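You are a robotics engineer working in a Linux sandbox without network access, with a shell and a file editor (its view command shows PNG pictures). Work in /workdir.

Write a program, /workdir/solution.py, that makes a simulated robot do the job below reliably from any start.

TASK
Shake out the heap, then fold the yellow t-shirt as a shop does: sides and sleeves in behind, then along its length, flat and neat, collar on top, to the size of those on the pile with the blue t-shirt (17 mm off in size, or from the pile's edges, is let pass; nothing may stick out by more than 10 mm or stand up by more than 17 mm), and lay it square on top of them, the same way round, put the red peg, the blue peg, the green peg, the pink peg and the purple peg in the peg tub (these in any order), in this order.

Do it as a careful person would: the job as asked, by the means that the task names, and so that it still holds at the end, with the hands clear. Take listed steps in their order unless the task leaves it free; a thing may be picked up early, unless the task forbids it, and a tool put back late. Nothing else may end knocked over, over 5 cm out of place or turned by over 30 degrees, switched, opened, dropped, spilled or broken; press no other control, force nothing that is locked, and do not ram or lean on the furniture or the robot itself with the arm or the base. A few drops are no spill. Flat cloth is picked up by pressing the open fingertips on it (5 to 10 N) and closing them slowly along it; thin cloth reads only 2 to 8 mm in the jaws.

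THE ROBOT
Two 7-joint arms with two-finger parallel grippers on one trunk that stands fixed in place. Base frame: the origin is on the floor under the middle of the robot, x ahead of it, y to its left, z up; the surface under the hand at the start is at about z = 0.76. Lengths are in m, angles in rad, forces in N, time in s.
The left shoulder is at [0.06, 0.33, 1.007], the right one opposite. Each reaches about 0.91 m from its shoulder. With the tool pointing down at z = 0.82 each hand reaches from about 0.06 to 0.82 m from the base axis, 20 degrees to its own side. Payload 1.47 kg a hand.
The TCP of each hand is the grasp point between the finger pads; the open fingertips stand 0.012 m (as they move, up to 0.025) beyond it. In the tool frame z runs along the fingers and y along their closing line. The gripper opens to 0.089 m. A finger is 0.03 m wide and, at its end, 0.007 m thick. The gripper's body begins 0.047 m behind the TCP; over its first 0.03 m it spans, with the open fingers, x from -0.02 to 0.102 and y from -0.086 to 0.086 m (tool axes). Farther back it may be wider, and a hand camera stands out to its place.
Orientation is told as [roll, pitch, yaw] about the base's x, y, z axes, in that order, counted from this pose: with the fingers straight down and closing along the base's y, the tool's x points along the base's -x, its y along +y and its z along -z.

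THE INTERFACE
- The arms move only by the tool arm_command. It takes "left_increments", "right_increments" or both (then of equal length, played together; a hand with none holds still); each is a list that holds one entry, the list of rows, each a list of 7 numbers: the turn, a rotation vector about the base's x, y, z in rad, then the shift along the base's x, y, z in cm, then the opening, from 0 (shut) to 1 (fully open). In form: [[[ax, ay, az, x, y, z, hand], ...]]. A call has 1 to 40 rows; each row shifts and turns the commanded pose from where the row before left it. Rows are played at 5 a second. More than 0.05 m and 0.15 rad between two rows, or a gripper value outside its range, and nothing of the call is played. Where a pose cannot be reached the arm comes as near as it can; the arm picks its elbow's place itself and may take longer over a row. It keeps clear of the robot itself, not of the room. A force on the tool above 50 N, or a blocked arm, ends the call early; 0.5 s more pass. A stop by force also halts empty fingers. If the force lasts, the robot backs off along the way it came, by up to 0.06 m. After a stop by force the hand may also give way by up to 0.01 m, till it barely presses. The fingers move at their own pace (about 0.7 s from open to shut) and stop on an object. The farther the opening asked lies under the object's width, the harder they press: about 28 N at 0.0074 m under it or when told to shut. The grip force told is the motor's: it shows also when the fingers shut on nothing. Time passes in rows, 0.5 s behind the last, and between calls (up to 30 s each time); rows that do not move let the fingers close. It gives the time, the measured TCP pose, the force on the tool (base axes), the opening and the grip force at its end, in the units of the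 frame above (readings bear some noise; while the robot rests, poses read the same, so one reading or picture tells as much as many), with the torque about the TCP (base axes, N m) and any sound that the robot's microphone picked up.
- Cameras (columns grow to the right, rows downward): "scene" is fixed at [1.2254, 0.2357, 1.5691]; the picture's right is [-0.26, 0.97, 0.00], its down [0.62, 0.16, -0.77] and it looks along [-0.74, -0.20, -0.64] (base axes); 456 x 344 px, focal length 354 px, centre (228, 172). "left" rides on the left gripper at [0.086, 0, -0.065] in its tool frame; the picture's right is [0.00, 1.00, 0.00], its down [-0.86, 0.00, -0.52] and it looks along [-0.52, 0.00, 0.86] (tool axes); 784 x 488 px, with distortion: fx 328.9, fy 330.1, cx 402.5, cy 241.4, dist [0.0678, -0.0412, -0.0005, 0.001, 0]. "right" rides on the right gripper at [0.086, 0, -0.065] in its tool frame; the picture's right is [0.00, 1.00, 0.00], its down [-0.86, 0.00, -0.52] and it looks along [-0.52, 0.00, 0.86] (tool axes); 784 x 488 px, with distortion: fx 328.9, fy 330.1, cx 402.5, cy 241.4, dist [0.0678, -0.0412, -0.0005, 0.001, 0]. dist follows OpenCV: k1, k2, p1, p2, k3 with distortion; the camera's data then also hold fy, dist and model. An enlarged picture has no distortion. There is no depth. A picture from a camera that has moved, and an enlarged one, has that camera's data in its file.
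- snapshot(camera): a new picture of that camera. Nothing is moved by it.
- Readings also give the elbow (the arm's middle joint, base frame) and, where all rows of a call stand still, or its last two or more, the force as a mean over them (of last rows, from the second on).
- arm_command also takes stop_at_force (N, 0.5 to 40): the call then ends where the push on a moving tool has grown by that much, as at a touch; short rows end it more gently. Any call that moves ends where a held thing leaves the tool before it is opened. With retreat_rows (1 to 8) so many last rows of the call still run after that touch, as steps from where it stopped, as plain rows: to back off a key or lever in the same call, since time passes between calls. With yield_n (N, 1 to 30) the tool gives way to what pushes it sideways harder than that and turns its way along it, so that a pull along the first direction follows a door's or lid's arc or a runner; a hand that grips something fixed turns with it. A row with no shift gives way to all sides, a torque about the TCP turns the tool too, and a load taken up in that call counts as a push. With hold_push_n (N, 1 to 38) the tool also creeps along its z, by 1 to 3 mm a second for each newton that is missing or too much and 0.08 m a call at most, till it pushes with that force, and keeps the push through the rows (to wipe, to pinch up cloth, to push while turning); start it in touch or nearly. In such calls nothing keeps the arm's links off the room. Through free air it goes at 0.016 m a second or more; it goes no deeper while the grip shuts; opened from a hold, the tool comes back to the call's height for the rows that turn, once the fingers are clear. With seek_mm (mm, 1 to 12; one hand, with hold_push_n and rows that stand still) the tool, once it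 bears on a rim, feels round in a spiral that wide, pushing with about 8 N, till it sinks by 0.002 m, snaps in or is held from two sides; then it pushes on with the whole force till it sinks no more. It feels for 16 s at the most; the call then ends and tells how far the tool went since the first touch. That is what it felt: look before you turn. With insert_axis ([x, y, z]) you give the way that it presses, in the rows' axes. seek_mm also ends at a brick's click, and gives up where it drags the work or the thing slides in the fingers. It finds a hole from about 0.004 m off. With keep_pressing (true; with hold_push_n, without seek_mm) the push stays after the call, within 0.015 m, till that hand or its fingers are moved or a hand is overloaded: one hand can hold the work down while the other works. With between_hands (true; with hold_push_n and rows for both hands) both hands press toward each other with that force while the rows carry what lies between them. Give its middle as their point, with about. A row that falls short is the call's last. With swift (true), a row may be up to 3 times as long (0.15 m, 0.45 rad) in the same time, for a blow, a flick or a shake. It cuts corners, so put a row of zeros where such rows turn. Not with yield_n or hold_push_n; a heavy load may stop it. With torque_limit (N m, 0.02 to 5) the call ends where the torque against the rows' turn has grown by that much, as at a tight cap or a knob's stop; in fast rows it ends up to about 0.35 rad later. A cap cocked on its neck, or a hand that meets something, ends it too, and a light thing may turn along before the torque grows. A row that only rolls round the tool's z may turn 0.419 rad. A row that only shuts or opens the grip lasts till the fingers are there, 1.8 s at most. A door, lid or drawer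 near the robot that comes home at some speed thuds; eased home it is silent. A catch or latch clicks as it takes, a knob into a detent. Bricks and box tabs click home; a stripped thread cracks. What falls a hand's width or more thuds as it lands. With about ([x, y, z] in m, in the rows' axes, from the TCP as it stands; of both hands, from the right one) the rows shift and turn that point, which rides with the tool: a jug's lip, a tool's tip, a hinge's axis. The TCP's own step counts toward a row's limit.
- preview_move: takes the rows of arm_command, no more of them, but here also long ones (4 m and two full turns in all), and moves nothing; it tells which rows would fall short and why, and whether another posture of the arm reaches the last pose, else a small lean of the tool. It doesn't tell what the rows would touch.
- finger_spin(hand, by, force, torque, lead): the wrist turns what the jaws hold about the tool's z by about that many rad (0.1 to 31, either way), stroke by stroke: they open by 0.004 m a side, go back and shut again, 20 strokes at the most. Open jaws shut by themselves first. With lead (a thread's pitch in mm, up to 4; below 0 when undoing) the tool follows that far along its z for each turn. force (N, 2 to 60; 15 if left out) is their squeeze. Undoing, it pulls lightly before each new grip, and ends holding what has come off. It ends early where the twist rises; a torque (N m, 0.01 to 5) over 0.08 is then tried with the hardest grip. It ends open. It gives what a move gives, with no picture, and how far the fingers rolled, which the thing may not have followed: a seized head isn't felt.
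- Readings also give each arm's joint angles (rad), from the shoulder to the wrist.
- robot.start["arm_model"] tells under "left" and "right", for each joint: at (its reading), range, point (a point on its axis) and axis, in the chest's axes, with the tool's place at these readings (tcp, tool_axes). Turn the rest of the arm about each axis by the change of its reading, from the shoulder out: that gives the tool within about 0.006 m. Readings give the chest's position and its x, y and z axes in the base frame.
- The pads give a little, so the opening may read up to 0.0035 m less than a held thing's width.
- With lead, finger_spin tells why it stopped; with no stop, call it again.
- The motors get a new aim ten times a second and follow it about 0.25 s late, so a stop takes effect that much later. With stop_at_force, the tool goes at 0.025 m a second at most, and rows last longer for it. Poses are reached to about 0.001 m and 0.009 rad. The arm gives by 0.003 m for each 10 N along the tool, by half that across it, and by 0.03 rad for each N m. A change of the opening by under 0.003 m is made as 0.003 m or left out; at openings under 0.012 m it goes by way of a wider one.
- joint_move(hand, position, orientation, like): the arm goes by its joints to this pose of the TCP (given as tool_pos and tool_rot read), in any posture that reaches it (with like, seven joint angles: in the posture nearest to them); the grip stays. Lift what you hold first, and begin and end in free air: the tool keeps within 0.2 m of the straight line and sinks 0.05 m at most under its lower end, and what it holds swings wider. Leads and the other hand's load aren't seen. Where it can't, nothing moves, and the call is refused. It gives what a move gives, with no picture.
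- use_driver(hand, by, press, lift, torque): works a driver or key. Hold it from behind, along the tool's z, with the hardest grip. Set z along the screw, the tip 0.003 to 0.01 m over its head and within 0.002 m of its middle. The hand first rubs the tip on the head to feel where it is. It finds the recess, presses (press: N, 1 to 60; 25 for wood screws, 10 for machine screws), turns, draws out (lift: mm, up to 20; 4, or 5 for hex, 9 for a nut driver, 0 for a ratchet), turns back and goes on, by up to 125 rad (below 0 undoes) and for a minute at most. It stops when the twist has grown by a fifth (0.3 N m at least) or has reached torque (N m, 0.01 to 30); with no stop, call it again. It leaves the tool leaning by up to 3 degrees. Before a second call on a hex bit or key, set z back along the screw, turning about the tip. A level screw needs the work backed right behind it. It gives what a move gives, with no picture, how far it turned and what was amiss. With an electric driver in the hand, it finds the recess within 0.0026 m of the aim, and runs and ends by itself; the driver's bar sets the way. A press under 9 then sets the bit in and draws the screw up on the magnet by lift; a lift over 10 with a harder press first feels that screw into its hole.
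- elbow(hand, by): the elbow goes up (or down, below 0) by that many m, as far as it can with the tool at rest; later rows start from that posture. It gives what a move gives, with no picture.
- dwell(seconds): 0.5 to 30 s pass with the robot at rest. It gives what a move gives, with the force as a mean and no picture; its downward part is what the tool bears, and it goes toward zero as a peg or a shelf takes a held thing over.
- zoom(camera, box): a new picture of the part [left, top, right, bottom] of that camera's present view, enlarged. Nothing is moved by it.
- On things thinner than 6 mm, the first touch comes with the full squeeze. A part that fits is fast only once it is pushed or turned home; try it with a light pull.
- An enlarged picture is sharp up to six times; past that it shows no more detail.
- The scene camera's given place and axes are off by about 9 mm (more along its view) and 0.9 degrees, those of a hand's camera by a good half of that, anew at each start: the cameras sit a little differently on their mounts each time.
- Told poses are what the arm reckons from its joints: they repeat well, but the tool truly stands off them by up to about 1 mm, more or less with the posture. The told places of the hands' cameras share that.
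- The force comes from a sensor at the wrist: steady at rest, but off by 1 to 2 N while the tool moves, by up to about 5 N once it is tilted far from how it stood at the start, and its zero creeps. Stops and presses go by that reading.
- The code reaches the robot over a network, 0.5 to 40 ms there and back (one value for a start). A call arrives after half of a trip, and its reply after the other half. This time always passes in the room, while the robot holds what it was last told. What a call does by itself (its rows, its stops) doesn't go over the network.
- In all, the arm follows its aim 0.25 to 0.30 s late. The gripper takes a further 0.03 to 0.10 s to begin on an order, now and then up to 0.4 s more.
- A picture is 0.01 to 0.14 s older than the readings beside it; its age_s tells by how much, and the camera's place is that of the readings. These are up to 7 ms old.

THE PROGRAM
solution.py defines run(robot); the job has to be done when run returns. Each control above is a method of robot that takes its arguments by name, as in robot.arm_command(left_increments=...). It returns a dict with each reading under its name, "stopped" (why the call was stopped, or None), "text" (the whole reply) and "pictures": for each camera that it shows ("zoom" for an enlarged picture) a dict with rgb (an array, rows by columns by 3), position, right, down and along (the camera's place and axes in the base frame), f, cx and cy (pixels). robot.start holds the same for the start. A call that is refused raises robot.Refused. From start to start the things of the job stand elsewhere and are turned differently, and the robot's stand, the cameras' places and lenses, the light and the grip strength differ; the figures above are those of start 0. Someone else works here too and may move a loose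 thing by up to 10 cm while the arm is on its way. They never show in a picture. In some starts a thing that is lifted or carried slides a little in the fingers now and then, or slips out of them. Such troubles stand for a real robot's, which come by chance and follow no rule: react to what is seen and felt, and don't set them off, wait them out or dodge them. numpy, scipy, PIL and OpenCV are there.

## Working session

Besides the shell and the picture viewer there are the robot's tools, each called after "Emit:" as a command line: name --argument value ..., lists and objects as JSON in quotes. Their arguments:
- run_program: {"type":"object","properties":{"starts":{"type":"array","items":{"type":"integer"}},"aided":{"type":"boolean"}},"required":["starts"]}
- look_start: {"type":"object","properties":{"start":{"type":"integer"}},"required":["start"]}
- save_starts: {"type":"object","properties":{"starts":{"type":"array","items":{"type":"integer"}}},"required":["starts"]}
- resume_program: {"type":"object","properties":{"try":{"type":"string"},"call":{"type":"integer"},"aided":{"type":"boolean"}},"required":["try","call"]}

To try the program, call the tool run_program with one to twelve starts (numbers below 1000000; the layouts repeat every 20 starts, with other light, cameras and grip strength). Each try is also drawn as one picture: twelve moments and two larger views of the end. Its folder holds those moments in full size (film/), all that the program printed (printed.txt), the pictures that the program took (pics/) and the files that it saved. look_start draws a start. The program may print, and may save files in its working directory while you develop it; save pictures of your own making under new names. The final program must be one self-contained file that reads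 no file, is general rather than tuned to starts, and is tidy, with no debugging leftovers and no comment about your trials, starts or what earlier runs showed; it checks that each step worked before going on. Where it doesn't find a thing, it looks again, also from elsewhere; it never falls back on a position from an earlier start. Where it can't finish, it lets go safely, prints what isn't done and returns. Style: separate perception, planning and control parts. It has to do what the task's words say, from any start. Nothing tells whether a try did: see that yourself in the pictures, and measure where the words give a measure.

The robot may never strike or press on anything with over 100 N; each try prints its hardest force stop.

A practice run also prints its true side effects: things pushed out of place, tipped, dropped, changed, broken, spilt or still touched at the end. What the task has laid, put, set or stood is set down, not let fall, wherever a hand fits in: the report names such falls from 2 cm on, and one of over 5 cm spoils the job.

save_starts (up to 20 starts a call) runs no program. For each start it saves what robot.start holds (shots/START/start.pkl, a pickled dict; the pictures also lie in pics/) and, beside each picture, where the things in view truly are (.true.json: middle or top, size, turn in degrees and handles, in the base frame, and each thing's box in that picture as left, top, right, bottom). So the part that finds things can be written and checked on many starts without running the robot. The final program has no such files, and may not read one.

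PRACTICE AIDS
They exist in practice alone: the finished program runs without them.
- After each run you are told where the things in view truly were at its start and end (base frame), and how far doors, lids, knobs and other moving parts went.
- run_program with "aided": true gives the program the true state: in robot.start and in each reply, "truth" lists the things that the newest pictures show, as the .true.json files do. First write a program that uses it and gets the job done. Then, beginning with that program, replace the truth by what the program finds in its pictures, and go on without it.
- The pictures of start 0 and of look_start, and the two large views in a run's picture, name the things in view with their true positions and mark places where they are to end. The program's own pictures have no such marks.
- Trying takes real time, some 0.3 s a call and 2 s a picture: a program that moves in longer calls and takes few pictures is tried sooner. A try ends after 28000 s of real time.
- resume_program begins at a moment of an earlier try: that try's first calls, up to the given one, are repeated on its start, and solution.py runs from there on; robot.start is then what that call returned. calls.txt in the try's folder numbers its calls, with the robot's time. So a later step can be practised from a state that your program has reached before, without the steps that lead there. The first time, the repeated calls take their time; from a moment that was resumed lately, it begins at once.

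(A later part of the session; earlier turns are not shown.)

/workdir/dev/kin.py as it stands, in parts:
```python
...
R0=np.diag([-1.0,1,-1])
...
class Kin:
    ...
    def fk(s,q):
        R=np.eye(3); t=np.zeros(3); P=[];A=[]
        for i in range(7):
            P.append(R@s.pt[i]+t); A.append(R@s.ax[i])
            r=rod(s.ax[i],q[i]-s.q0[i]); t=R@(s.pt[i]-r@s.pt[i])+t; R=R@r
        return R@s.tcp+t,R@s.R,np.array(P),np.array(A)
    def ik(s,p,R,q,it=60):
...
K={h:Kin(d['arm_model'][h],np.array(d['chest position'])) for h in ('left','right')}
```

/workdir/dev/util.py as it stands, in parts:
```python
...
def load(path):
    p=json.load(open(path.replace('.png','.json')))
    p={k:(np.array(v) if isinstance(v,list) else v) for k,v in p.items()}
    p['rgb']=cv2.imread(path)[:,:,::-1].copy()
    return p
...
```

```bash
mkdir -p /workdir/src; cd /workdir/src; cat > a_head.py <<'E'
"""Shake out and fold the yellow t-shirt, lay it on the pile, then put the pegs in the tub."""
import itertools
from collections import namedtuple

import cv2
import numpy as np
from scipy import ndimage
from scipy.optimize import least_squares
from scipy.spatial.transform import Rotation

TABLE_Z = 0.76
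HANDS = ('left', 'right')
SIDE = {'left': 1, 'right': -1}
SHOULDER = {'left': np.array([0.06, 0.33, 1.007]), 'right': np.array([0.06, -0.33, 1.007])}
FULL_GAP = 0.089
CAMERA_MOUNT = np.array([0.086, 0.0, -0.065])
CAMERA_TILT = 31.0
TOOL_DOWN = np.diag([-1.0, 1.0, -1.0])


class Trouble(Exception):
    """A step did not go as planned."""


def vec(*values):
    return np.array(values, float)


def norm(v):
    return float(np.linalg.norm(v))


def unit(v):
    return np.asarray(v, float) / (norm(v) + 1e-12)


def heading(degrees):
    return vec(np.cos(np.radians(degrees)), np.sin(np.radians(degrees)))


def bearing(v):
    return float(np.degrees(np.arctan2(v[1], v[0])))


def normal(v):
    """The vector turned a quarter turn anticlockwise."""
    return vec(-v[1], v[0])


def nearest_angle(angle, reference, period=360.0):
    return reference + (angle - reference + period / 2) % period - period / 2

E
cat > b_see.py <<'E'

# ---------------------------------------------------------------- perception: cameras


class Picture:
    """A hand camera's picture, with the correction of its mount and its white applied."""

    def __init__(self, data, mount=np.zeros(6), white=np.ones(3)):
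        self.rgb = np.ascontiguousarray(data['rgb'], np.uint8)
        self.white = white
        axes = np.array([data['right'], data['down'], data['along']], float).T
        self.origin = np.array(data['position'], float) + axes @ mount[:3]
        self.axes = axes @ Rotation.from_rotvec(mount[3:]).as_matrix()
        self.lens = np.array([[data['f'], 0, data['cx'] - 0.5],
                              [0, data.get('fy', data['f']), data['cy'] - 0.5], [0, 0, 1]])
        self.dist = np.array(data.get('dist', np.zeros(5)), float)

    def project(self, points):
        local = (np.asarray(points, float) - self.origin) @ self.axes
        depth = np.maximum(local[..., 2], 1e-3)
        x, y = local[..., 0] / depth, local[..., 1] / depth
        r2 = x * x + y * y
        k1, k2, p1, p2, k3 = self.dist
        radial = 1 + r2 * (k1 + r2 * (k2 + r2 * k3))
        u = self.lens[0, 0] * (x * radial + 2 * p1 * x * y + p2 * (r2 + 2 * x * x)) + self.lens[0, 2]
        v = self.lens[1, 1] * (y * radial + p1 * (r2 + 2 * y * y) + 2 * p2 * x * y) + self.lens[1, 2]
        return np.where((r2 < 2.3)[..., None], np.stack([u, v], -1), -1e4)

    def local_rays(self, pixels):
        flat = cv2.undistortPoints(np.asarray(pixels, float).reshape(-1, 1, 2), self.lens, self.dist)
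        rays = np.c_[flat.reshape(-1, 2), np.ones(len(flat))]
        return rays / np.linalg.norm(rays, axis=1)[:, None]

    def sample(self, points):
        """White-balanced colours at a grid of points in the room; black outside the picture."""
        pixels = self.project(points).astype(np.float32)
        colours = cv2.remap(self.rgb, pixels[..., 0], pixels[..., 1], cv2.INTER_LINEAR)
        return (colours / self.white).astype(np.float32)


class TopView:
    """A picture redrawn on a level plane: rows run along x, columns along y."""

    def __init__(self, picture, low, high, z=TABLE_Z, step=0.001):
        self.low, self.step, self.z = np.asarray(low, float), step, z
        self.x, self.y = np.meshgrid(np.arange(low[0], high[0], step),
                                     np.arange(low[1], high[1], step), indexing='ij')
        self.colours = picture.sample(np.stack([self.x, self.y, np.full_like(self.x, z)], -1))

    def outline(self, mask):
        """The anticlockwise outer contour of a one-piece mask, in metres."""
        contours, _ = cv2.findContours(mask.astype(np.uint8), cv2.RETR_EXTERNAL, cv2.CHAIN_APPROX_NONE)
        points = self.low + self.step * max(contours, key=cv2.contourArea)[:, 0, ::-1]
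        return points if cv2.contourArea(points.astype(np.float32), True) > 0 else points[::-1]

    def at(self, image, points):
        index = (np.asarray(points) - self.low) / self.step
        return ndimage.map_coordinates(np.asarray(image, np.float32), np.moveaxis(index, -1, 0), order=1)


def closest_approach(origin_a, rays_a, origin_b, rays_b):
    """Where pairs of unit rays come nearest: the midpoints and the signed gaps."""
    base = origin_b - origin_a
    cross = np.cross(rays_a, rays_b)
    square = np.maximum((cross ** 2).sum(-1), 1e-12)
    along_a = (np.cross(base, rays_b) * cross).sum(-1) / square
    along_b = (np.cross(base, rays_a) * cross).sum(-1) / square
    middle = (origin_a + rays_a * along_a[..., None] + origin_b + rays_b * along_b[..., None]) / 2
    return middle, (base * cross).sum(-1) / np.sqrt(square)


def calibrate_mount(shots):
    """The shift and turn of a hand camera on its mount that make its pictures of the table agree."""
    pictures = [Picture(shot) for shot in shots]
    sift = cv2.SIFT_create(nfeatures=2500, contrastThreshold=0.015)
    features = [sift.detectAndCompute(cv2.cvtColor(p.rgb, cv2.COLOR_RGB2GRAY), None) for p in pictures]
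    pairs = []
    for i, j in itertools.combinations(range(len(shots)), 2):
        if min(len(features[i][0]), len(features[j][0])) < 10:
            continue
        matches = [best for best, second in cv2.BFMatcher().knnMatch(features[i][1], features[j][1], k=2)
                   if best.distance < 0.75 * second.distance]
        if not matches:
            continue
        a, b = pictures[i], pictures[j]
        rays_a = a.local_rays([features[i][0][m.queryIdx].pt for m in matches])
        rays_b = b.local_rays([features[j][0][m.trainIdx].pt for m in matches])
        points, gaps = closest_approach(a.origin, rays_a @ a.axes.T, b.origin, rays_b @ b.axes.T)
        good = (np.abs(gaps) < 0.03) & (np.abs(points[:, 2] - TABLE_Z - 0.04) < 0.11)
        pairs.append((i, j, rays_a[good], rays_b[good]))

    def residuals(scaled):
        placed = [Picture(shot, scaled * spread) for shot in shots]
        gaps = [closest_approach(placed[i].origin, rays_a @ placed[i].axes.T,
                                 placed[j].origin, rays_b @ placed[j].axes.T)[1]
                for i, j, rays_a, rays_b in pairs]
        return np.concatenate([np.concatenate(gaps) / tolerance, scaled])

    spread = vec(0.004, 0.004, 0.004, 0.007, 0.007, 0.007)
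    scaled = np.zeros(6)
    if sum(len(pair[2]) for pair in pairs) >= 25:
        for tolerance in (0.004, 0.0015, 0.0007):
            scaled = least_squares(residuals, scaled, loss='cauchy').x
    return scaled * spread


def table_white(shot):
    """The colour of the table, which is the commonest pale colour under the camera."""
    picture = Picture(shot)
    centre = picture.origin[:2]
    colours = TopView(picture, centre - (0.1, 0.25), centre + (0.25, 0.25), step=0.004).colours.reshape(-1, 3)
    pale = colours[(colours.min(1) > 0.62 * colours.max(1)) & (colours.max(1) > 60)]
    bright = pale[pale[:, 1] >= np.percentile(pale[:, 1], 30)]
    return np.median(bright, 0)


# ---------------------------------------------------------------- perception: colours


def is_yellow(colours):
    red, green, blue = np.moveaxis(colours + 0.004, -1, 0)
    return (red > 0.16) & (blue < 0.72 * green) & (blue < 0.56 * red) & (green > 0.58 * red) & (green < 0.93 * red)


def is_table(colours):
    return (colours.min(-1) > 0.82 * colours.max(-1)) & (colours[..., 1] > 0.45)


def pieces(mask, least=1):
    """The connected pieces of a mask, largest first."""
    count, labels, stats, _ = cv2.connectedComponentsWithStats(mask.astype(np.uint8), connectivity=4)
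    order = sorted(range(1, count), key=lambda i: -stats[i, cv2.CC_STAT_AREA])
    return [labels == i for i in order if stats[i, cv2.CC_STAT_AREA] >= least]


def opened(mask, size):
    kernel = cv2.getStructuringElement(cv2.MORPH_ELLIPSE, (size, size))
    return cv2.morphologyEx(mask.astype(np.uint8), cv2.MORPH_OPEN, kernel) > 0


# ---------------------------------------------------------------- perception: table and shirt


def find_table_edge(picture):
    """The x of the table's near edge in front of the left arm."""
    view = TopView(picture, (0.1, 0.0), (0.6, 0.45), step=0.002)
    found = pieces(opened(is_table(view.colours), 5), 5000)
    if not found:
        raise Trouble('the table is not in view')
    seen = found[0].any(0)
    return float(np.median(view.x[found[0].argmax(0)[seen], 0]))


class Cloth:
    """The yellow shirt as it lies on the table."""

    def __init__(self, picture, edge, z=TABLE_Z + 0.004):
        self.view = view = TopView(picture, (edge - 0.02, -0.42), (edge + 0.495, 0.78), z)
        self.yellow = opened(is_yellow(view.colours), 3)
        found = pieces(self.yellow, 4000)
        if not found:
            raise Trouble('the yellow t-shirt is not in view')
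        vivid = view.colours[..., 2] < 0.42 * view.colours[..., 0]
        self.mask = ndimage.binary_fill_holes(max(found, key=lambda piece: (piece & vivid).sum()))
        self.outline = view.outline(self.mask)
        self.area = self.mask.sum() * view.step ** 2
        self.centre = vec(view.x[self.mask].mean(), view.y[self.mask].mean())

    def extreme(self, direction):
        return self.outline[np.argmax(self.outline @ direction)]

    def within(self, tip, depth):
        """The point that far inside the cloth from a point of its outline."""
        near = self.mask & (np.hypot(self.view.x - tip[0], self.view.y - tip[1]) < 2 * depth)
        return tip + depth * unit(vec(self.view.x[near].mean(), self.view.y[near].mean()) - tip)


def find_low_end(picture, holder):
    """The ray from the camera to the lowest end of the cloth that hangs from a point."""
    across = normal(unit(holder[:2] - picture.origin[:2]))
    heights, offsets = np.meshgrid(np.arange(holder[2] - 0.62, holder[2] - 0.05, 0.0015),
                                   np.arange(-0.11, 0.11, 0.0015), indexing='ij')
    points = np.dstack([holder[:2] + offsets[..., None] * across, heights])
    colours = picture.sample(points)
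    found = pieces(opened(is_yellow(colours) & (colours[..., 2] < 0.45 * colours[..., 0]), 3), 150)
    if not found:
        return None
    cloth = max(found[:3], key=lambda piece: (heights[piece] - heights.min()).sum())
    lowest = heights[cloth].min()
    end = points[cloth & (heights < lowest + 0.03)].mean(0)
    end[2] = lowest
    return unit(end - picture.origin)

E
cat > d_plan.py <<'E'

# ---------------------------------------------------------------- planning: poses
# A pose is a vector: TCP (3), lean as a rotation vector (3), unwrapped yaw (1), finger gap (1).

Pinch = namedtuple('Pinch', 'pose shift')


def azimuth(hand, position):
    return bearing(np.asarray(position)[:2] - SHOULDER[hand][:2])


def free_yaw(hand, position):
    """The yaw in the middle of the wrist's range: the camera faces away from the shoulder."""
    return azimuth(hand, position) + 180 * SIDE[hand]


def make_pose(position, yaw, gap, tilt=0.0, toward=0.0):
    """The fingers lean by tilt from straight down toward a bearing."""
    return np.r_[position, np.radians(tilt) * heading(toward - 90), 0.0, np.radians(yaw), gap]


def tool_axes(pose):
    return (Rotation.from_rotvec(pose[3:6]) * Rotation.from_euler('z', pose[6])).as_matrix() @ TOOL_DOWN


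def altered(pose, shift=(0, 0, 0), gap=None):
    return np.r_[pose[:3] + shift, pose[3:7], pose[7] if gap is None else gap]


def finger_length(gap):
    """How far the fingertips stand beyond the TCP."""
    return 0.025 - 0.013 * (gap / FULL_GAP) ** 2


def stretch(hand, pose):
    """The distance from the shoulder to the wrist; the arm is straight at 0.649."""
    along = tool_axes(pose)[:, 2]
    flange = pose[:3] - 0.247 * along - SHOULDER[hand]
    return norm(flange - 0.076 * unit(flange - (flange @ along) * along))


def reaching(hand, position, yaw, gap, toward=None, limit=0.615, tilts=range(0, 86)):
    """The most upright pose at a position that the arm reaches with ease."""
    toward = azimuth(hand, position) if toward is None else toward
    poses = []
    for tilt in tilts:
        poses.append(make_pose(position, yaw, gap, tilt, toward))
        if stretch(hand, poses[-1]) <= limit:
            return poses[-1]
    return min(poses, key=lambda pose: stretch(hand, pose))


def camera_pose(camera, yaw, tilt=CAMERA_TILT, gap=FULL_GAP):
    """The pose that puts the hand's camera at a point; with the default tilt it looks straight down."""
    pose = make_pose(camera, yaw, gap, tilt, yaw + 180)
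    return altered(pose, -tool_axes(pose) @ CAMERA_MOUNT)


def plan_pinch(hand, centre, closing, gap, z=TABLE_Z, yaw=None, anchored=False):
    """The pose with both fingertips on a surface about a point, closing along a direction.

    When anchored, the finger that lies toward `closing` stays put and the other does all the travel.
    """
    yaw = nearest_angle(bearing(closing) - 90, free_yaw(hand, centre) if yaw is None else yaw, 180)
    toward = nearest_angle(yaw, azimuth(hand, centre), 180)
    for tilt in range(0, 41):
        pose = make_pose(vec(*centre, z + 0.013 * np.sin(np.radians(tilt))), yaw, gap, tilt, toward)
        pose[:3] -= tool_axes(pose)[:, 2] * finger_length(gap)
        if stretch(hand, altered(pose, (0, 0, 0.02))) <= 0.635:
            return Pinch(pose, vec(*closing, 0) * (gap - 0.004) / 2 * anchored)
    raise Trouble(f'the {hand} hand cannot reach the cloth')


def interpolate(starts, waypoints, step, turn):
    """Rows of poses that take each hand through its waypoints, the hands keeping time."""
    rows = {hand: [] for hand in waypoints}
    current = {hand: starts[hand] for hand in waypoints}
    for targets in zip(*waypoints.values()):
        changes = {hand: target - current[hand] for hand, target in zip(waypoints, targets)}
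        count = max(max(norm(c[:3]) / step, (norm(c[3:6]) + abs(c[6])) / turn) for c in changes.values())
        count = max(1, int(np.ceil(count - 1e-6)))
        for hand, change in changes.items():
            rows[hand] += [altered(current[hand] + change * (i + 1) / count, gap=current[hand][7] + change[7])
                           for i in range(count)]
            current[hand] = rows[hand][-1]
    return rows

E
cat > f_move.py <<'E'

# ---------------------------------------------------------------- control


class Arms:
    """Moves the two hands between poses, and raises Trouble when a move does not end as planned."""

    def __init__(self, robot):
        self.robot = robot
        self.reading = dict(robot.start)
        self.pose = {}
        self.mount = {hand: np.zeros(6) for hand in HANDS}
        self.white = {hand: np.ones(3) for hand in HANDS}
        for hand in HANDS:
            position = self.reading[f'{hand}_tool_pos']
            yaw = free_yaw(hand, position) + SIDE[hand] * np.degrees(self.reading[f'{hand}_joint angles'][6])
            shut = self.reading[f'{hand}_gripper_force'] > 5
            self.pose[hand] = make_pose(position, yaw, 0.0 if shut else self.gap(hand))
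        self._read(self.reading)

    def _read(self, reply):
        self.reading.update(reply)
        for hand, before in self.pose.items():
            turn = Rotation.from_euler('xyz', self.reading[f'{hand}_tool_rot'])
            down = vec(0, 0, -1)
            along = turn.apply(down)
            lean = unit(np.cross(down, along)) * np.arccos(np.clip(along @ down, -1, 1))
            yaw = nearest_angle((Rotation.from_rotvec(-lean) * turn).as_rotvec()[2], before[6], 2 * np.pi)
            self.pose[hand] = np.r_[self.reading[f'{hand}_tool_pos'], lean, yaw, before[7]]

    def gap(self, hand):
        return self.reading[f'{hand}_finger_gap']

    def fingertips(self, hand):
        return self.pose[hand][:3] + tool_axes(self.pose[hand])[:, 2] * finger_length(self.gap(hand))

    def holds_cloth(self, hand):
        return self.pose[hand][7] == 0 and self.gap(hand) > 0.0009

    def play(self, rows, **options):
        """Plays rows of poses; returns why they were stopped, if they were."""
        for first in range(0, len(next(iter(rows.values()))), 40):
            increments, goals = {}, {}
            for hand, poses in rows.items():
                poses = [self.pose[hand]] + poses[first:first + 40]
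                increments[f'{hand}_increments'] = [[
                    [*Rotation.from_matrix(tool_axes(b) @ tool_axes(a).T).as_rotvec().round(6).tolist(),
                     *((b - a)[:3] * 100).round(5).tolist(), float(np.clip(b[7] / FULL_GAP, 0, 1))]
                    for a, b in zip(poses, poses[1:])]]
                goals[hand] = poses[-1]
            try:
                reply = self.robot.arm_command(**increments, **options)
            except self.robot.Refused as refusal:
                raise Trouble(f'a move was refused: {refusal}')
            for hand, goal in goals.items():
                self.pose[hand] = np.r_[goal[:6], (self.pose[hand][6] + goal[6]) / 2, goal[7]]
            self._read(reply)
            if reply['stopped']:
                return reply['stopped']
        return None

    def move(self, step=0.045, turn=0.14, settle=0, **waypoints):
        """Takes the named hands through their waypoints together."""
        waypoints = {hand: w if isinstance(w, list) else [w] for hand, w in waypoints.items()}
        for _ in range(2):
            rows = interpolate(self.pose, waypoints, step, turn)
            stopped = self.play({hand: poses + poses[-1:] * settle for hand, poses in rows.items()})
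            if stopped:
                raise Trouble(stopped)
            short = [hand for hand, w in waypoints.items() if norm(self.pose[hand][:3] - w[-1][:3]) > 0.008]
            if not short:
                return
            for hand in short:
                self.raise_elbow(hand, always=True)
            waypoints = {hand: w[-1:] for hand, w in waypoints.items()}
        raise Trouble(f'the {short[0]} hand fell short of its goal')

    def raise_elbow(self, hand, always=False):
        """Brings an elbow that has drifted sideways back up, where the joints have most room."""
        if always or abs(self.reading[f'{hand}_joint angles'][2]) > 0.4:
            try:
                self._read(self.robot.elbow(hand=hand, by=0.2))
            except self.robot.Refused:
                pass

    def shot(self, hand):
        return self.robot.snapshot(camera=hand)['pictures'][hand]

    def picture(self, hand):
        return Picture(self.shot(hand), self.mount[hand], self.white[hand])

    def pinch(self, pinches, clearance=0.06):
        """Presses the fingertips on the cloth and draws them together along it."""
        self.move(**{hand: [hover(hand, p.pose, clearance), altered(p.pose, (0, 0, 0.008))]
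                     for hand, p in pinches.items()})
        count = max(int((p.pose[7] - 0.0125) / 0.0045) for p in pinches.values()) + 1
        rows = {}
        for hand, p in pinches.items():
            start = self.pose[hand]
            rows[hand] = [start] * 4
            for gap in [*np.linspace(start[7], 0.0125, count + 1)[1:], 0.0]:
                share = 1 - gap / start[7]
                rows[hand].append(altered(start, (p.shift + (0, 0, 0.001)) * share, gap))
        stopped = self.play(rows, hold_push_n=7)
        if stopped:
            raise Trouble(stopped)
        for hand in pinches:
            if self.gap(hand) < 0.0017:
                raise Trouble(f'the {hand} hand missed the cloth')

    def shake(self):
        rows = {hand: [altered(self.pose[hand], (0, 0, rise)) for rise in (0.07, 0.07, 0, 0) * 2]
                for hand in HANDS}
        stopped = self.play(rows, swift=True)
        if stopped:
            raise Trouble(stopped)

E
cat >> d_plan.py <<'E'

def hover(hand, pose, height):
    """A pose above another, drawn toward the shoulder if the arm would be overstretched."""
    above = altered(pose, (0, 0, height))
    while stretch(hand, above) > 0.635:
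        above[:2] -= 0.003 * heading(azimuth(hand, above))
    return above

E
cat > h_job.py <<'E'

# ---------------------------------------------------------------- the job


class Job:
    def __init__(self, robot):
        self.arms = Arms(robot)
        self.edge = None
        self.middle = 0.19

    # -- looking

    def survey(self):
        """Views the table from several places, to calibrate the hand cameras and find the table's edge."""
        arms = self.arms
        spots = {'left': [(0.42, 0.30, 0.47), (0.60, 0.22, 0.36), (0.45, 0.20, 0.50)],
                 'right': [(0.45, -0.28, 0.47), (0.60, -0.17, 0.36), (0.45, -0.20, 0.50)]}
        start = dict(arms.pose)
        shots = {hand: [arms.shot(hand)] for hand in HANDS}
        arms.move(**{hand: altered(start[hand], (0, 0, max(0, 1.15 - start[hand][2])), FULL_GAP) for hand in HANDS})
        for index, (share, tilt) in enumerate(((0.5, 31), (0.75, 15), (1.0, 31))):
            poses = {}
            for hand in HANDS:
                x, y, height = spots[hand][index]
                yaw = (1 - share) * np.degrees(start[hand][6]) + share * 180 * SIDE[hand]
                poses[hand] = camera_pose(vec(x, y, TABLE_Z + height), yaw, tilt)
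            arms.move(settle=1, **poses)
            for hand in HANDS:
                shots[hand].append(arms.shot(hand))
                arms.raise_elbow(hand)
        for hand in HANDS:
            arms.mount[hand] = calibrate_mount(shots[hand])
            arms.white[hand] = table_white(shots[hand][-1])
        self.edge = find_table_edge(Picture(shots['left'][1], arms.mount['left'], arms.white['left']))

    def overview(self, y=None):
        """Lifts both hands clear and takes a picture of the table from above with the left one."""
        arms = self.arms
        spots = {'left': self.middle if y is None else y, 'right': -0.2}
        waypoints = {}
        for hand in HANDS:
            pose = arms.pose[hand]
            waypoints[hand] = [hover(hand, pose, max(0.0, TABLE_Z + 0.15 - pose[2])),
                               camera_pose(vec(self.edge + 0.17, spots[hand], TABLE_Z + 0.5), 180 * SIDE[hand])]
        arms.move(settle=1, **waypoints)
        for hand in HANDS:
            arms.raise_elbow(hand)
        return Cloth(arms.picture('left'), self.edge)

    # -- shaking out

    def hang_from(self, cloth, tip):
        """Picks the shirt up near a point of its outline and lets it hang from the left hand."""
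        arms = self.arms
        spot = cloth.within(tip, 0.022)
        closing = heading(azimuth('left', spot) + 90)
        arms.pinch({'left': plan_pinch('left', spot, closing, 0.05)}, clearance=0.12)
        place = vec(self.edge + 0.14, 0.25)
        yaw = free_yaw('left', place)
        arms.move(left=[hover('left', arms.pose['left'], 0.1),
                        reaching('left', vec(*place, TABLE_Z + 0.36), yaw, 0, tilts=range(20, 86))],
                  right=[arms.pose['right'], self.side_view(place, 30)])
        arms.move(step=0.03, settle=3, left=reaching('left', vec(*place, TABLE_Z + 0.68), yaw, 0, tilts=[62]))

    @staticmethod
    def side_view(place, swing):
        way = azimuth('right', place) + swing
        return camera_pose(vec(*(place - 0.28 * heading(way)), TABLE_Z + 0.34), way - 180, 100)

    def take_low_end(self):
        """Grips the lowest end of the hanging shirt with the right hand."""
        arms = self.arms
        holder = arms.fingertips('left')
        way = azimuth('right', holder)
        first = arms.picture('right')
        first_ray = find_low_end(first, holder)
        if first_ray is None:
            raise Trouble('the hanging shirt is not in view')
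        height = first.origin[2] + first_ray[2] * norm(holder[:2] - first.origin[:2]) / norm(first_ray[:2])
        height = np.clip(height, TABLE_Z + 0.14, holder[2] - 0.2)
        arms.move(settle=1, right=make_pose(vec(*(holder[:2] - 0.17 * heading(way)), height + 0.02),
                                            way - 180, FULL_GAP, 92, way))
        second = arms.picture('right')
        second_ray = find_low_end(second, holder)
        if second_ray is None:
            raise Trouble('the hanging shirt is not in view')
        end, miss = closest_approach(first.origin, first_ray, second.origin, second_ray)
        note('low end', end, 'from holder', end - holder, 'miss', miss)
        if norm(end[:2] - holder[:2]) > 0.13 or end[2] < TABLE_Z + 0.1:
            raise Trouble('the low end of the shirt was not made out')
        grip = make_pose(end + (0, 0, 0.022), way - 180, FULL_GAP, 92, way)
        arms.move(step=0.035, right=[altered(grip, -0.09 * vec(*heading(way), 0)), grip])
        note(arms.picture('right') and '')
        arms.move(right=altered(arms.pose['right'], gap=0.0))
        if not arms.holds_cloth('right'):
            raise Trouble('the right hand missed the low end')

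    def shake_and_spread(self):
        """Stretches the shirt between the hands, shakes it and trails it down on to the table."""
        arms = self.arms
        length = norm(arms.fingertips('left') - arms.pose['right'][:3]) - 0.005
        note('length', length, arms.gap('left'), arms.gap('right'))
        low = max(0.0, 0.22 - length / 2)

        def pair(x, z):
            return {'left': reaching('left', vec(self.edge + x, low + length, TABLE_Z + z), 170, 0),
                    'right': reaching('right', vec(self.edge + x, low, TABLE_Z + z), -120, 0)}

        arms.move(**pair(0.09, 0.40))
        arms.shake()
        path = [pair(0.09, 0.36), pair(0.12, 0.28), pair(0.37, 0.05), pair(0.41, 0.04)]
        arms.move(**{hand: [poses[hand] for poses in path] for hand in HANDS})
        arms.move(**{hand: altered(arms.pose[hand], gap=0.05) for hand in HANDS})

    def let_go(self):
        """Lowers whatever cloth is in the hands on to the table and opens them."""
        arms = self.arms
        held = [hand for hand in HANDS if arms.holds_cloth(hand)]
        high = [hand for hand in held if arms.pose[hand][2] > TABLE_Z + 0.07]
        empty = [hand for hand in HANDS if hand not in held]
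        if high and empty:
            hand = empty[0]
            arms.move(**{hand: [hover(hand, altered(arms.pose[hand], gap=FULL_GAP), 0.05),
                                camera_pose(vec(self.edge + 0.12, 0.2 + 0.42 * SIDE[hand], TABLE_Z + 0.5), 180 * SIDE[hand])]})
        if high:
            waypoints = {}
            for hand in high:
                y = self.middle + (0.1 * SIDE[hand] if len(high) == 2 else 0)
                yaw = free_yaw(hand, vec(self.edge + 0.25, y))
                waypoints[hand] = [reaching(hand, vec(self.edge + 0.17, y, max(arms.pose[hand][2] - 0.1, TABLE_Z + 0.2)), yaw, 0),
                                   reaching(hand, vec(self.edge + 0.3, y, TABLE_Z + 0.07), yaw, 0)]
            arms.move(**waypoints)
        arms.move(**{hand: altered(arms.pose[hand], gap=max(0.05, arms.pose[hand][7])) for hand in HANDS})

E
cat > ../dev/harness.py <<'E'

import time as _time
_state = {'n': 0, 't': 0.0, 't0': _time.time()}
def note(*a):
    a = [np.round(x, 4) if isinstance(x, (np.ndarray, float, np.floating)) else x for x in a]
    with open('notes.txt', 'a') as f: print(f"#{_state['n']} [{_state['t']:.0f}s r{_time.time()-_state['t0']:.0f}]", *a, file=f)
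class Spy:
    def __init__(s, r): s._r = r; s.start = r.start; s.Refused = r.Refused; s.truth = {}
    def __getattr__(s, name):
        def call(**k):
            o = getattr(s._r, name)(**k); _state['n'] += 1; _state['t'] = o.get('time', _state['t'])
            for t in o.get('truth', []) if name == 'snapshot' else []:
                s.truth[t['name']] = t
                if t['name'].startswith('yellow'): note('   T', k.get('camera'), {a: b for a, b in t.items() if a not in ('name', 'box')})
            if name == 'snapshot' and o.get('truth'):
                import json
                with open('truth.jsonl', 'a') as f: print(json.dumps({'n': _state['n'], 'cam': k['camera'], 'pos': [float(x) for x in o['pictures'][k['camera']]['position']], 'truth': o['truth']}), file=f)
            if name in ('arm_command', 'elbow'):
                note('   .', name[:3], *[f"{h[0]} {np.round(np.array(o[h+'_tool_pos'])*1000).astype(int)} g{o[h+'_finger_gap']*1000:.1f} F{o[h+'_ft_force']} q{np.round(o[h+'_joint angles'],1)}" for h in HANDS])
            if o.get('stopped'): note('   STOP', o['stopped'])
            for l in o['text'].split('\n'):
                if 'reach' in l or 'sound' in l or 'heard' in l: note('   !', l)
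            return o
        return call
E
cat > ../dev/y1.py <<'E'

def run(robot):
    robot = Spy(robot); job = Job(robot); arms = job.arms
    job.survey(); note('edge', job.edge, 'mount', arms.mount['left'], arms.mount['right'], 'white', arms.white['left'], arms.white['right'])
    cloth = job.overview(0.40)
    tip = cloth.outline[np.argmax(np.linalg.norm(cloth.outline - cloth.centre, axis=1))]
    for k in range(3):
        try:
            note('ROUND', k, 'tip', tip, 'area', cloth.area)
            job.hang_from(cloth, tip)
            robot.snapshot(camera='scene')
            job.take_low_end()
            job.shake_and_spread()
        except Trouble as t:
            note('TROUBLE', t)
            job.let_go()
        cloth = job.overview(); arms.picture('right')
        tip = cloth.extreme(vec(0.3, -1))
E
cat > ../dev/build.sh <<'E'
#!/bin/bash
# usage: build.sh main.py   (development build)
cd /workdir; cat src/[a-y]_*.py dev/harness.py "$@" > solution.py; python3 -m py_compile solution.py && python3 -m pyflakes solution.py 2>/dev/null; wc -l solution.py
E
chmod +x ../dev/build.sh; ../dev/build.sh dev/y1.py
```

```text
633 solution.py
```

```bash
cd /workdir; cat > dev/mock.py <<'E'
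import sys,pickle,copy,os; sys.path.insert(0,'/workdir'); sys.path.insert(0,'/workdir/dev')
import numpy as np, cv2
from scipy.spatial.transform import Rotation as Rot
from util import load, project
from kin import K,R0
class Refused(Exception): pass
def segdist(a,b,c,d):
    t=np.linspace(0,1,12)[:,None]; P=a+(b-a)*t; Q=c+(d-c)*t
    return np.linalg.norm(P[:,None]-Q[None],axis=2).min()
def capsules(h,q):
    t,R,P,A=K[h].fk(q); z=R[:,2]; x=R[:,0]; y=R[:,1]
    return [('upper',P[1],P[3],0.06),('fore',P[3],P[5],0.06),('wrist',P[5],P[6],0.055),('body',P[6],t-0.1*z,0.048),('palm',t-0.07*z+0.04*y,t-0.07*z-0.04*y,0.03),('cam',t-0.11*z+0.03*x,t-0.07*z+0.09*x,0.025),('fing',t-0.05*z,t+0.01*z,0.018)]
class Mock:
    Refused=Refused
    def __init__(s,start=0,tex='runs/003_start0/pics/029_left.png',err=np.zeros(6),verbose=False):
        s.start=pickle.load(open(f'/workdir/shots/{start}/start.pkl','rb')); s.d={k:v for k,v in s.start.items() if k not in('pictures','arm_model')}
        s.tex=load('/workdir/'+tex); s.err=err; s.v=verbose; s.n=0
        s.p={h:np.array(s.d[h+'_tool_pos']) for h in K}; s.R={h:Rot.from_euler('xyz',s.d[h+'_tool_rot']).as_matrix()@R0 for h in K}
        s.q={h:np.array(s.d[h+'_joint angles']) for h in K}; s.g={h:1.0 for h in K}; s.t=0; s.rays=None
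    def out(s):
        s.n+=1
        for h in K:
            s.d[h+'_tool_pos']=list(s.p[h]); s.d[h+'_tool_rot']=list(Rot.from_matrix(s.R[h]@R0).as_euler('xyz')); s.d[h+'_joint angles']=list(s.q[h])
            s.d[h+'_finger_gap']=max(0.003,s.g[h]*0.089)
        s.d.update(time=s.t,stopped=None,text='',pictures={}); return dict(s.d)
    def arm_command(s,swift=False,**k):
        rows={h:k[h+'_increments'][0] for h in K if h+'_increments' in k}; n=len(next(iter(rows.values()))); assert all(len(r)==n for r in rows.values()) and n<=40
        worst={}; near=(1,)
        for i in range(n):
            for h,r in rows.items():
                r=np.array(r[i]); m=3 if swift else 1
                assert np.linalg.norm(r[:3])<=0.15*m and np.linalg.norm(r[3:6])<=5*m and 0<=r[6]<=1,(h,i,r)
                s.p[h]=s.p[h]+r[3:6]/100; s.R[h]=Rot.from_rotvec(r[:3]).as_matrix()@s.R[h]; s.g[h]=r[6]
                q=s.q[h].copy(); q[2]*=0.9
                s.q[h],e=K[h].ik(s.p[h],s.R[h],q,25)
                if e>0.004: worst[h]=(i,round(e,3),s.p[h].round(2),s.q[h].round(1))
            near=min(near,min((segdist(a[1],a[2],b[1],b[2])-a[3]-b[3],a[0],b[0],i) for a in capsules('left',s.q['left']) for b in capsules('right',s.q['right'])))
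        s.t+=n*0.2+0.5
        if worst: print(f'#{s.n+1} IK',worst)
        if near[0]<0.03: print(f'#{s.n+1} NEAR',near,s.p)
        if s.v: print(f'#{s.n+1} {s.t:.1f}',*[f'{h[0]} {s.p[h].round(3)} {s.q[h].round(1)}' for h in rows])
        return s.out()
    def elbow(s,hand,by):
        for _ in range(20):
            q=s.q[hand].copy(); q[2]*=0.7; s.q[hand],e=K[hand].ik(s.p[hand],s.R[hand],q)
        s.t+=1; return s.out()
    def dwell(s,seconds): s.t+=seconds; return s.out()
    def snapshot(s,camera):
        o=s.out(); pic=dict(s.start['pictures'][camera])
        if camera!='scene':
            R=s.R[camera]; A=R@np.array([[0,1,0],[-0.857,0,-0.515],[-0.515,0,0.857]]).T; A=Rot.from_matrix(A).as_matrix(); c=s.p[camera]+R@[0.086,0,-0.065]
            pic.update(position=c,right=A[:,0],down=A[:,1],along=A[:,2])
            H,W=pic['rgb'].shape[:2]; uv=np.dstack(np.meshgrid(np.arange(W)+.5,np.arange(H)+.5)).reshape(-1,1,2)
            n=cv2.undistortPoints(uv,np.array([[pic['f'],0,pic['cx']],[0,pic['fy'],pic['cy']],[0,0,1]]),np.array(pic['dist'])).reshape(H,W,2)
            c2=c+A@s.err[:3]; A2=A@Rot.from_rotvec(s.err[3:]).as_matrix()
            d=np.dstack([n,np.ones((H,W))])@A2.T; P=c2+d*((0.76-c2[2])/np.minimum(d[...,2],-1e-3))[...,None]
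            m=project(s.tex,P).astype(np.float32)-0.5; im=cv2.remap(s.tex['rgb'],m[...,0],m[...,1],cv2.INTER_LINEAR)
            if camera=='right' and s.g['left']==0 and s.p['left'][2]>1.3:
                im[:]=(180,165,160); t=s.p['left']; a=A[:,0]*0.07
                cv2.fillPoly(im,[project(pic,np.array([t-[0,0,0.3]+a,t-[0,0,0.48],t-[0,0,0.3]-a])).astype(np.int32)],(200,140,50))
            pic['rgb']=im
        o['pictures']={camera:pic}; return o
if __name__=='__main__':
    import solution
    os.chdir('/tmp'); open('notes.txt','w')
    m=Mock(int(sys.argv[1]),*sys.argv[2:3],err=np.array([0.003,-0.004,0.002,0.006,-0.005,0.004]),verbose='V' in os.environ); solution.run(m)
    print(*[l for l in open('notes.txt') if '   . ' not in l],sep='')
E
V=1 python3 dev/mock.py 4 2>&1 | head -70
```

```text
#3 0.9 l [0.38  0.096 1.15 ] [ 0.9 -0.2 -0.2  1.8 -0.   1.6 -2.5] r [ 0.334 -0.621  1.15 ] [-0.8 -0.2 -0.   1.8 -0.   1.6  2.3]
#4 4.8 l [0.42 0.34 1.13] [ 0.2 -0.3 -0.5  2.   0.4  1.6 -1.8] r [ 0.45 -0.24  1.13] [-0.1 -0.1  0.6  1.7 -0.4  1.8  2. ]
#9 9.3 l [0.553 0.267 1.035] [-0.2 -0.1  0.3  2.   0.2  1.  -0.8] r [ 0.553 -0.123  1.035] [ 0.5  0.1  0.   1.7 -0.3  1.2  1.4]
#12 11.8 l [0.41 0.2  1.16] [-0.2 -0.8  0.4  2.3  0.2  1.1  0.2] r [ 0.41 -0.2   1.16] [ 0.6 -0.7 -0.1  2.3 -0.3  1.1  0.6]
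#16 14.7 l [0.432 0.4   1.16 ] [ 0.2 -0.8 -0.3  2.3 -0.2  1.  -0. ] r [ 0.432 -0.2    1.16 ] [ 0.6 -0.7 -0.1  2.3 -0.3  1.1  0.6]
#18 17.8 l [0.373 0.065 0.789] [ 0.6  0.1  0.1  2.5 -0.   0.5  0. ]
#19 21.1 l [0.373 0.065 0.79 ] [ 0.6  0.1  0.1  2.5 -0.   0.5  0. ]
#20 27.0 l [0.442 0.25  1.12 ] [ 0.4 -0.6 -0.1  2.2 -0.1  1.1  0.1] r [0.43  0.049 1.027] [ 2.2 -1.8 -1.5  2.5  0.3 -0.1 -1.9]
#21 30.3 l [0.442 0.25  1.44 ] [ 0.3 -0.7 -0.1  1.8 -0.1  0.9  0.1]
#24 33.2 r [0.366 0.106 0.992] [ 2.9 -2.  -1.5  2.6 -0.1 -1.4 -2. ]
#26 IK {'right': (5, np.float64(0.13), array([0.44, 0.25, 0.99]), array([ 3.1, -1.7, -1.5,  2. , -0.1, -1.2, -1.7]))}
#26 34.9 r [0.443 0.247 0.994] [ 3.1 -1.7 -1.5  2.  -0.1 -1.2 -1.7]
#28 IK {'right': (0, np.float64(0.13), array([0.44, 0.25, 0.99]), array([ 3.1, -1.7, -1.5,  2. , -0.1, -1.2, -1.6]))}
#28 35.6 r [0.443 0.247 0.994] [ 3.1 -1.7 -1.5  2.  -0.1 -1.2 -1.6]
#29 IK {'right': (12, np.float64(0.262), array([0.39, 0.  , 1.16]), array([ 3.1, -0.7, -1.8,  0.8,  2.3, -1.7, -3. ]))}
#29 38.7 l [0.392 0.435 1.16 ] [ 0.2 -0.4 -0.4  1.9 -0.2  1.7 -0.3] r [0.392 0.005 1.16 ] [ 3.1 -0.7 -1.8  0.8  2.3 -1.7 -3. ]
#30 IK {'right': (7, np.float64(0.262), array([0.39, 0.  , 1.16]), array([ 3.1, -0.7, -1.8,  0.8,  2.3, -1.7, -3. ]))}
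#30 40.8 l [0.392 0.435 1.16 ] [ 0.1 -0.4 -0.3  1.9 -0.1  1.7 -0.4] r [0.392 0.005 1.16 ] [ 3.1 -0.7 -1.8  0.8  2.3 -1.7 -3. ]
#31 IK {'right': (12, np.float64(0.258), array([0.71, 0.  , 0.8 ]), array([ 3.1, -1.5, -1.6,  0.3,  1.5, -1.4, -3.1]))}
#31 43.9 l [0.712 0.435 0.8  ] [-0.1  0.8 -0.2  1.3  0.1  1.  -0.4] r [0.712 0.005 0.8  ] [ 3.1 -1.5 -1.6  0.3  1.5 -1.4 -3.1]
#32 IK {'right': (0, np.float64(0.425), array([0.71, 0.  , 0.8 ]), array([ 3.1, -1.5, -1.6,  0.7,  1.5, -1.4, -3.1]))}
#32 44.6 l [0.712 0.435 0.8  ] [-0.1  0.8 -0.1  1.3  0.1  1.  -0.4] r [0.712 0.005 0.8  ] [ 3.1 -1.5 -1.6  0.7  1.5 -1.4 -3.1]
#33 IK {'right': (7, np.float64(0.05), array([ 0.58, -0.09,  1.02]), array([ 3.1, -1.1, -1.5,  1. ,  1.7, -1.7, -2.7]))}
#33 48.1 l [0.432 0.19  1.16 ] [ 0.2 -0.7  0.2  2.3 -0.1  1.   0.4] r [ 0.432 -0.2    1.16 ] [ 2.3 -0.7 -1.   1.8  2.  -1.7 -1.9]
#37 52.0 l [0.378 0.066 0.789] [ 0.5  0.1  0.2  2.5 -0.   0.5  0. ]
#38 55.3 l [0.378 0.066 0.79 ] [ 0.6  0.1  0.1  2.5 -0.   0.5  0. ]
#39 IK {'right': (26, np.float64(0.079), array([0.43, 0.05, 1.03]), array([ 2.4, -2. , -1.2,  2.3,  1.6, -0.5, -3.1]))}
#39 61.2 l [0.442 0.25  1.12 ] [ 0.4 -0.6 -0.1  2.2 -0.1  1.1  0.1] r [0.43  0.049 1.027] [ 2.4 -2.  -1.2  2.3  1.6 -0.5 -3.1]
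#40 64.5 l [0.442 0.25  1.44 ] [ 0.3 -0.7 -0.1  1.8 -0.1  0.9  0.1]
#43 67.4 r [0.366 0.106 0.992] [ 2.9 -2.  -1.5  2.6 -0.1 -1.4 -2. ]
#45 IK {'right': (5, np.float64(0.13), array([0.44, 0.25, 0.99]), array([ 3.1, -1.7, -1.5,  2. , -0.1, -1.2, -1.7]))}
#45 69.1 r [0.443 0.247 0.994] [ 3.1 -1.7 -1.5  2.  -0.1 -1.2 -1.7]
#47 IK {'right': (0, np.float64(0.13), array([0.44, 0.25, 0.99]), array([ 3.1, -1.7, -1.5,  2. , -0.1, -1.2, -1.6]))}
#47 69.8 r [0.443 0.247 0.994] [ 3.1 -1.7 -1.5  2.  -0.1 -1.2 -1.6]
#48 IK {'right': (12, np.float64(0.262), array([0.39, 0.  , 1.16]), array([ 3.1, -0.7, -1.8,  0.8,  2.3, -1.7, -3. ]))}
#48 72.9 l [0.392 0.435 1.16 ] [ 0.2 -0.4 -0.4  1.9 -0.2  1.7 -0.3] r [0.392 0.005 1.16 ] [ 3.1 -0.7 -1.8  0.8  2.3 -1.7 -3. ]
#49 IK {'right': (7, np.float64(0.262), array([0.39, 0.  , 1.16]), array([ 3.1, -0.7, -1.8,  0.8,  2.3, -1.7, -3. ]))}
#49 75.0 l [0.392 0.435 1.16 ] [ 0.1 -0.4 -0.3  1.9 -0.1  1.7 -0.4] r [0.392 0.005 1.16 ] [ 3.1 -0.7 -1.8  0.8  2.3 -1.7 -3. ]
#50 IK {'right': (12, np.float64(0.258), array([0.71, 0.  , 0.8 ]), array([ 3.1, -1.5, -1.6,  0.3,  1.5, -1.4, -3.1]))}
#50 78.1 l [0.712 0.435 0.8  ] [-0.1  0.8 -0.1  1.3  0.1  1.  -0.4] r [0.712 0.005 0.8  ] [ 3.1 -1.5 -1.6  0.3  1.5 -1.4 -3.1]
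#51 IK {'right': (0, np.float64(0.425), array([0.71, 0.  , 0.8 ]), array([ 3.1, -1.5, -1.6,  0.7,  1.5, -1.4, -3.1]))}
#51 78.8 l [0.712 0.435 0.8  ] [-0.1  0.8 -0.1  1.3  0.1  1.  -0.4] r [0.712 0.005 0.8  ] [ 3.1 -1.5 -1.6  0.7  1.5 -1.4 -3.1]
#52 IK {'right': (7, np.float64(0.05), array([ 0.58, -0.09,  1.02]), array([ 3.1, -1.1, -1.5,  1. ,  1.7, -1.7, -2.7]))}
#52 82.3 l [0.432 0.19  1.16 ] [ 0.2 -0.7  0.2  2.3 -0.1  1.   0.4] r [ 0.432 -0.2    1.16 ] [ 2.3 -0.7 -1.   1.8  2.  -1.7 -1.9]
#56 86.2 l [0.378 0.066 0.789] [ 0.5  0.1  0.2  2.5 -0.   0.5  0. ]
#57 89.5 l [0.378 0.066 0.79 ] [ 0.6  0.1  0.1  2.5 -0.   0.5  0. ]
#58 IK {'right': (26, np.float64(0.079), array([0.43, 0.05, 1.03]), array([ 2.4, -2. , -1.2,  2.3,  1.6, -0.5, -3.1]))}
#58 95.4 l [0.442 0.25  1.12 ] [ 0.4 -0.6 -0.1  2.2 -0.1  1.1  0.1] r [0.43  0.049 1.027] [ 2.4 -2.  -1.2  2.3  1.6 -0.5 -3.1]
#59 98.7 l [0.442 0.25  1.44 ] [ 0.3 -0.7 -0.1  1.8 -0.1  0.9  0.1]
#62 101.6 r [0.366 0.106 0.992] [ 2.9 -2.  -1.5  2.6 -0.1 -1.4 -2. ]
#64 IK {'right': (5, np.float64(0.13), array([0.44, 0.25, 0.99]), array([ 3.1, -1.7, -1.5,  2. , -0.1, -1.2, -1.7]))}
#64 103.3 r [0.443 0.247 0.994] [ 3.1 -1.7 -1.5  2.  -0.1 -1.2 -1.7]
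#66 IK {'right': (0, np.float64(0.13), array([0.44, 0.25, 0.99]), array([ 3.1, -1.7, -1.5,  2. , -0.1, -1.2, -1.6]))}
#66 104.0 r [0.443 0.247 0.994] [ 3.1 -1.7 -1.5  2.  -0.1 -1.2 -1.6]
#67 IK {'right': (12, np.float64(0.262), array([0.39, 0.  , 1.16]), array([ 3.1, -0.7, -1.8,  0.8,  2.3, -1.7, -3. ]))}
#67 107.1 l [0.392 0.435 1.16 ] [ 0.2 -0.4 -0.4  1.9 -0.2  1.7 -0.3] r [0.392 0.005 1.16 ] [ 3.1 -0.7 -1.8  0.8  2.3 -1.7 -3. ]
#68 IK {'right': (7, np.float64(0.262), array([0.39, 0.  , 1.16]), array([ 3.1, -0.7, -1.8,  0.8,  2.3, -1.7, -3. ]))}
#68 109.2 l [0.392 0.435 1.16 ] [ 0.1 -0.4 -0.3  1.9 -0.1  1.7 -0.4] r [0.392 0.005 1.16 ] [ 3.1 -0.7 -1.8  0.8  2.3 -1.7 -3. ]
#69 IK {'right': (12, np.float64(0.258), array([0.71, 0.  , 0.8 ]), array([ 3.1, -1.5, -1.6,  0.3,  1.5, -1.4, -3.1]))}
#69 112.3 l [0.712 0.435 0.8  ] [-0.1  0.8 -0.1  1.3  0.1  1.  -0.4] r [0.712 0.005 0.8  ] [ 3.1 -1.5 -1.6  0.3  1.5 -1.4 -3.1]
#70 IK {'right': (0, np.float64(0.425), array([0.71, 0.  , 0.8 ]), array([ 3.1, -1.5, -1.6,  0.7,  1.5, -1.4, -3.1]))}
#70 113.0 l [0.712 0.435 0.8  ] [-0.1  0.8 -0.1  1.3  0.1  1.  -0.4] r [0.712 0.005 0.8  ] [ 3.1 -1.5 -1.6  0.7  1.5 -1.4 -3.1]
#71 IK {'right': (7, np.float64(0.05), array([ 0.58, -0.09,  1.02]), array([ 3.1, -1.1, -1.5,  1. ,  1.7, -1.7, -2.7]))}
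#71 116.5 l [0.432 0.19  1.16 ] [ 0.2 -0.7  0.2  2.3 -0.1  1.   0.4] r [ 0.432 -0.2    1.16 ] [ 2.3 -0.7 -1.   1.8  2.  -1.7 -1.9]
#15 [13s r5] edge 0.302 mount [ 0.0027 -0.0044  0.0021  0.0059 -0.0051  0.004 ] [ 0.0027 -0.0044  0.0023  0.0059 -0.0051  0.0043] white [200. 181. 173.] [183. 166. 159.]
#17 [15s r5] ROUND 0 tip [0.36  0.047] area 0.0884
#25 [33s r6] low end [0.4428 0.2472 0.9715] from holder [-0.0208  0.0017 -0.4568] miss 0.0013
#27 [35s r6] 
#28 [36s r6] length 0.4303 0.003 0.003
#36 [49s r8] ROUND 1 tip [0.38  0.044] area 0.0885
```

```bash
cd /workdir; python3 - <<'E'
import re
s=open('src/h_job.py').read()
s=s.replace("self.side_view(place, 30)])","self.side_view(place, 0)])")
s=s.replace("""        arms.move(step=0.03, settle=3, left=reaching('left', vec(*place, TABLE_Z + 0.68), yaw, 0, tilts=[62]))""","""        arms.move(step=0.03, settle=3, left=reaching('left', vec(*place, TABLE_Z + 0.68), yaw, 0, tilts=[62]),
                  right=self.side_view(place, 26))""")
open('src/h_job.py','w').write(s)
E
dev/build.sh dev/y1.py; V=1 python3 dev/mock.py 4 2>&1 | sed -n 8,24p
```

```text
634 solution.py
#20 IK {'right': (20, np.float64(0.02), array([0.33, 0.08, 1.03]), array([ 1. ,  0.4,  0. ,  2.7, -0. , -1.7, -0. ]))}
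#20 25.8 l [0.442 0.25  1.12 ] [ 0.4 -0.6 -0.1  2.2 -0.1  1.1  0.1] r [0.331 0.082 1.027] [ 1.   0.4  0.   2.7 -0.  -1.7 -0. ]
#21 IK {'right': (0, np.float64(0.01), array([0.34, 0.08, 1.03]), array([ 0.9,  0.4,  0. ,  2.7, -0.1, -1.7, -0. ]))}
#21 29.1 l [0.442 0.25  1.44 ] [ 0.3 -0.7 -0.1  1.8 -0.1  0.9  0.1] r [0.416 0.051 1.027] [ 0.5  0.6 -0.1  2.3 -1.  -1.7  0.3]
#24 31.8 r [0.366 0.106 0.991] [ 0.9  0.5  0.1  2.6 -0.  -1.5 -0. ]
#26 33.5 r [0.443 0.247 0.993] [ 0.9  0.7  0.1  2.   0.  -1.2 -0.1]
#28 34.2 r [0.443 0.247 0.993] [ 0.9  0.7  0.1  2.   0.  -1.2 -0.1]
#29 IK {'right': (4, np.float64(0.008), array([0.42, 0.15, 1.06]), array([ 0.9, -0. , -0. ,  2.3, -0.1, -0.2,  0.1]))}
#29 37.3 l [0.392 0.435 1.16 ] [ 0.2 -0.4 -0.4  1.9 -0.2  1.7 -0.3] r [0.392 0.005 1.16 ] [ 0.9  0.  -0.1  1.4  0.   1.7 -0.3]
#30 39.4 l [0.392 0.435 1.16 ] [ 0.1 -0.4 -0.3  1.9 -0.1  1.7 -0.4] r [0.392 0.005 1.16 ] [ 0.9  0.  -0.1  1.4  0.   1.7 -0.3]
#31 42.5 l [0.712 0.435 0.8  ] [-0.1  0.8 -0.2  1.3  0.1  1.  -0.4] r [0.712 0.005 0.8  ] [ 0.5  1.  -0.1  1.1  0.1  0.9 -0.6]
#32 43.2 l [0.712 0.435 0.8  ] [-0.1  0.8 -0.1  1.3  0.1  1.  -0.4] r [0.712 0.005 0.8  ] [ 0.5  1.  -0.1  1.1  0.1  0.9 -0.6]
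#33 46.7 l [0.432 0.19  1.16 ] [ 0.2 -0.7  0.2  2.3 -0.1  1.   0.4] r [ 0.432 -0.2    1.16 ] [ 0.5 -0.7 -0.1  2.3 -0.3  1.1  0.6]
#36 49.6 l [0.378 0.066 0.789] [ 0.5  0.1  0.2  2.5 -0.   0.5  0. ]
#37 52.9 l [0.378 0.066 0.79 ] [ 0.6  0.1  0.1  2.5 -0.   0.5  0. ]
#38 IK {'right': (20, np.float64(0.02), array([0.33, 0.08, 1.03]), array([ 1. ,  0.4,  0. ,  2.7, -0. , -1.7, -0. ]))}
#38 57.6 l [0.442 0.25  1.12 ] [ 0.4 -0.6 -0.1  2.2 -0.1  1.1  0.1] r [0.331 0.082 1.027] [ 1.   0.4  0.   2.7 -0.  -1.7 -0. ]
```

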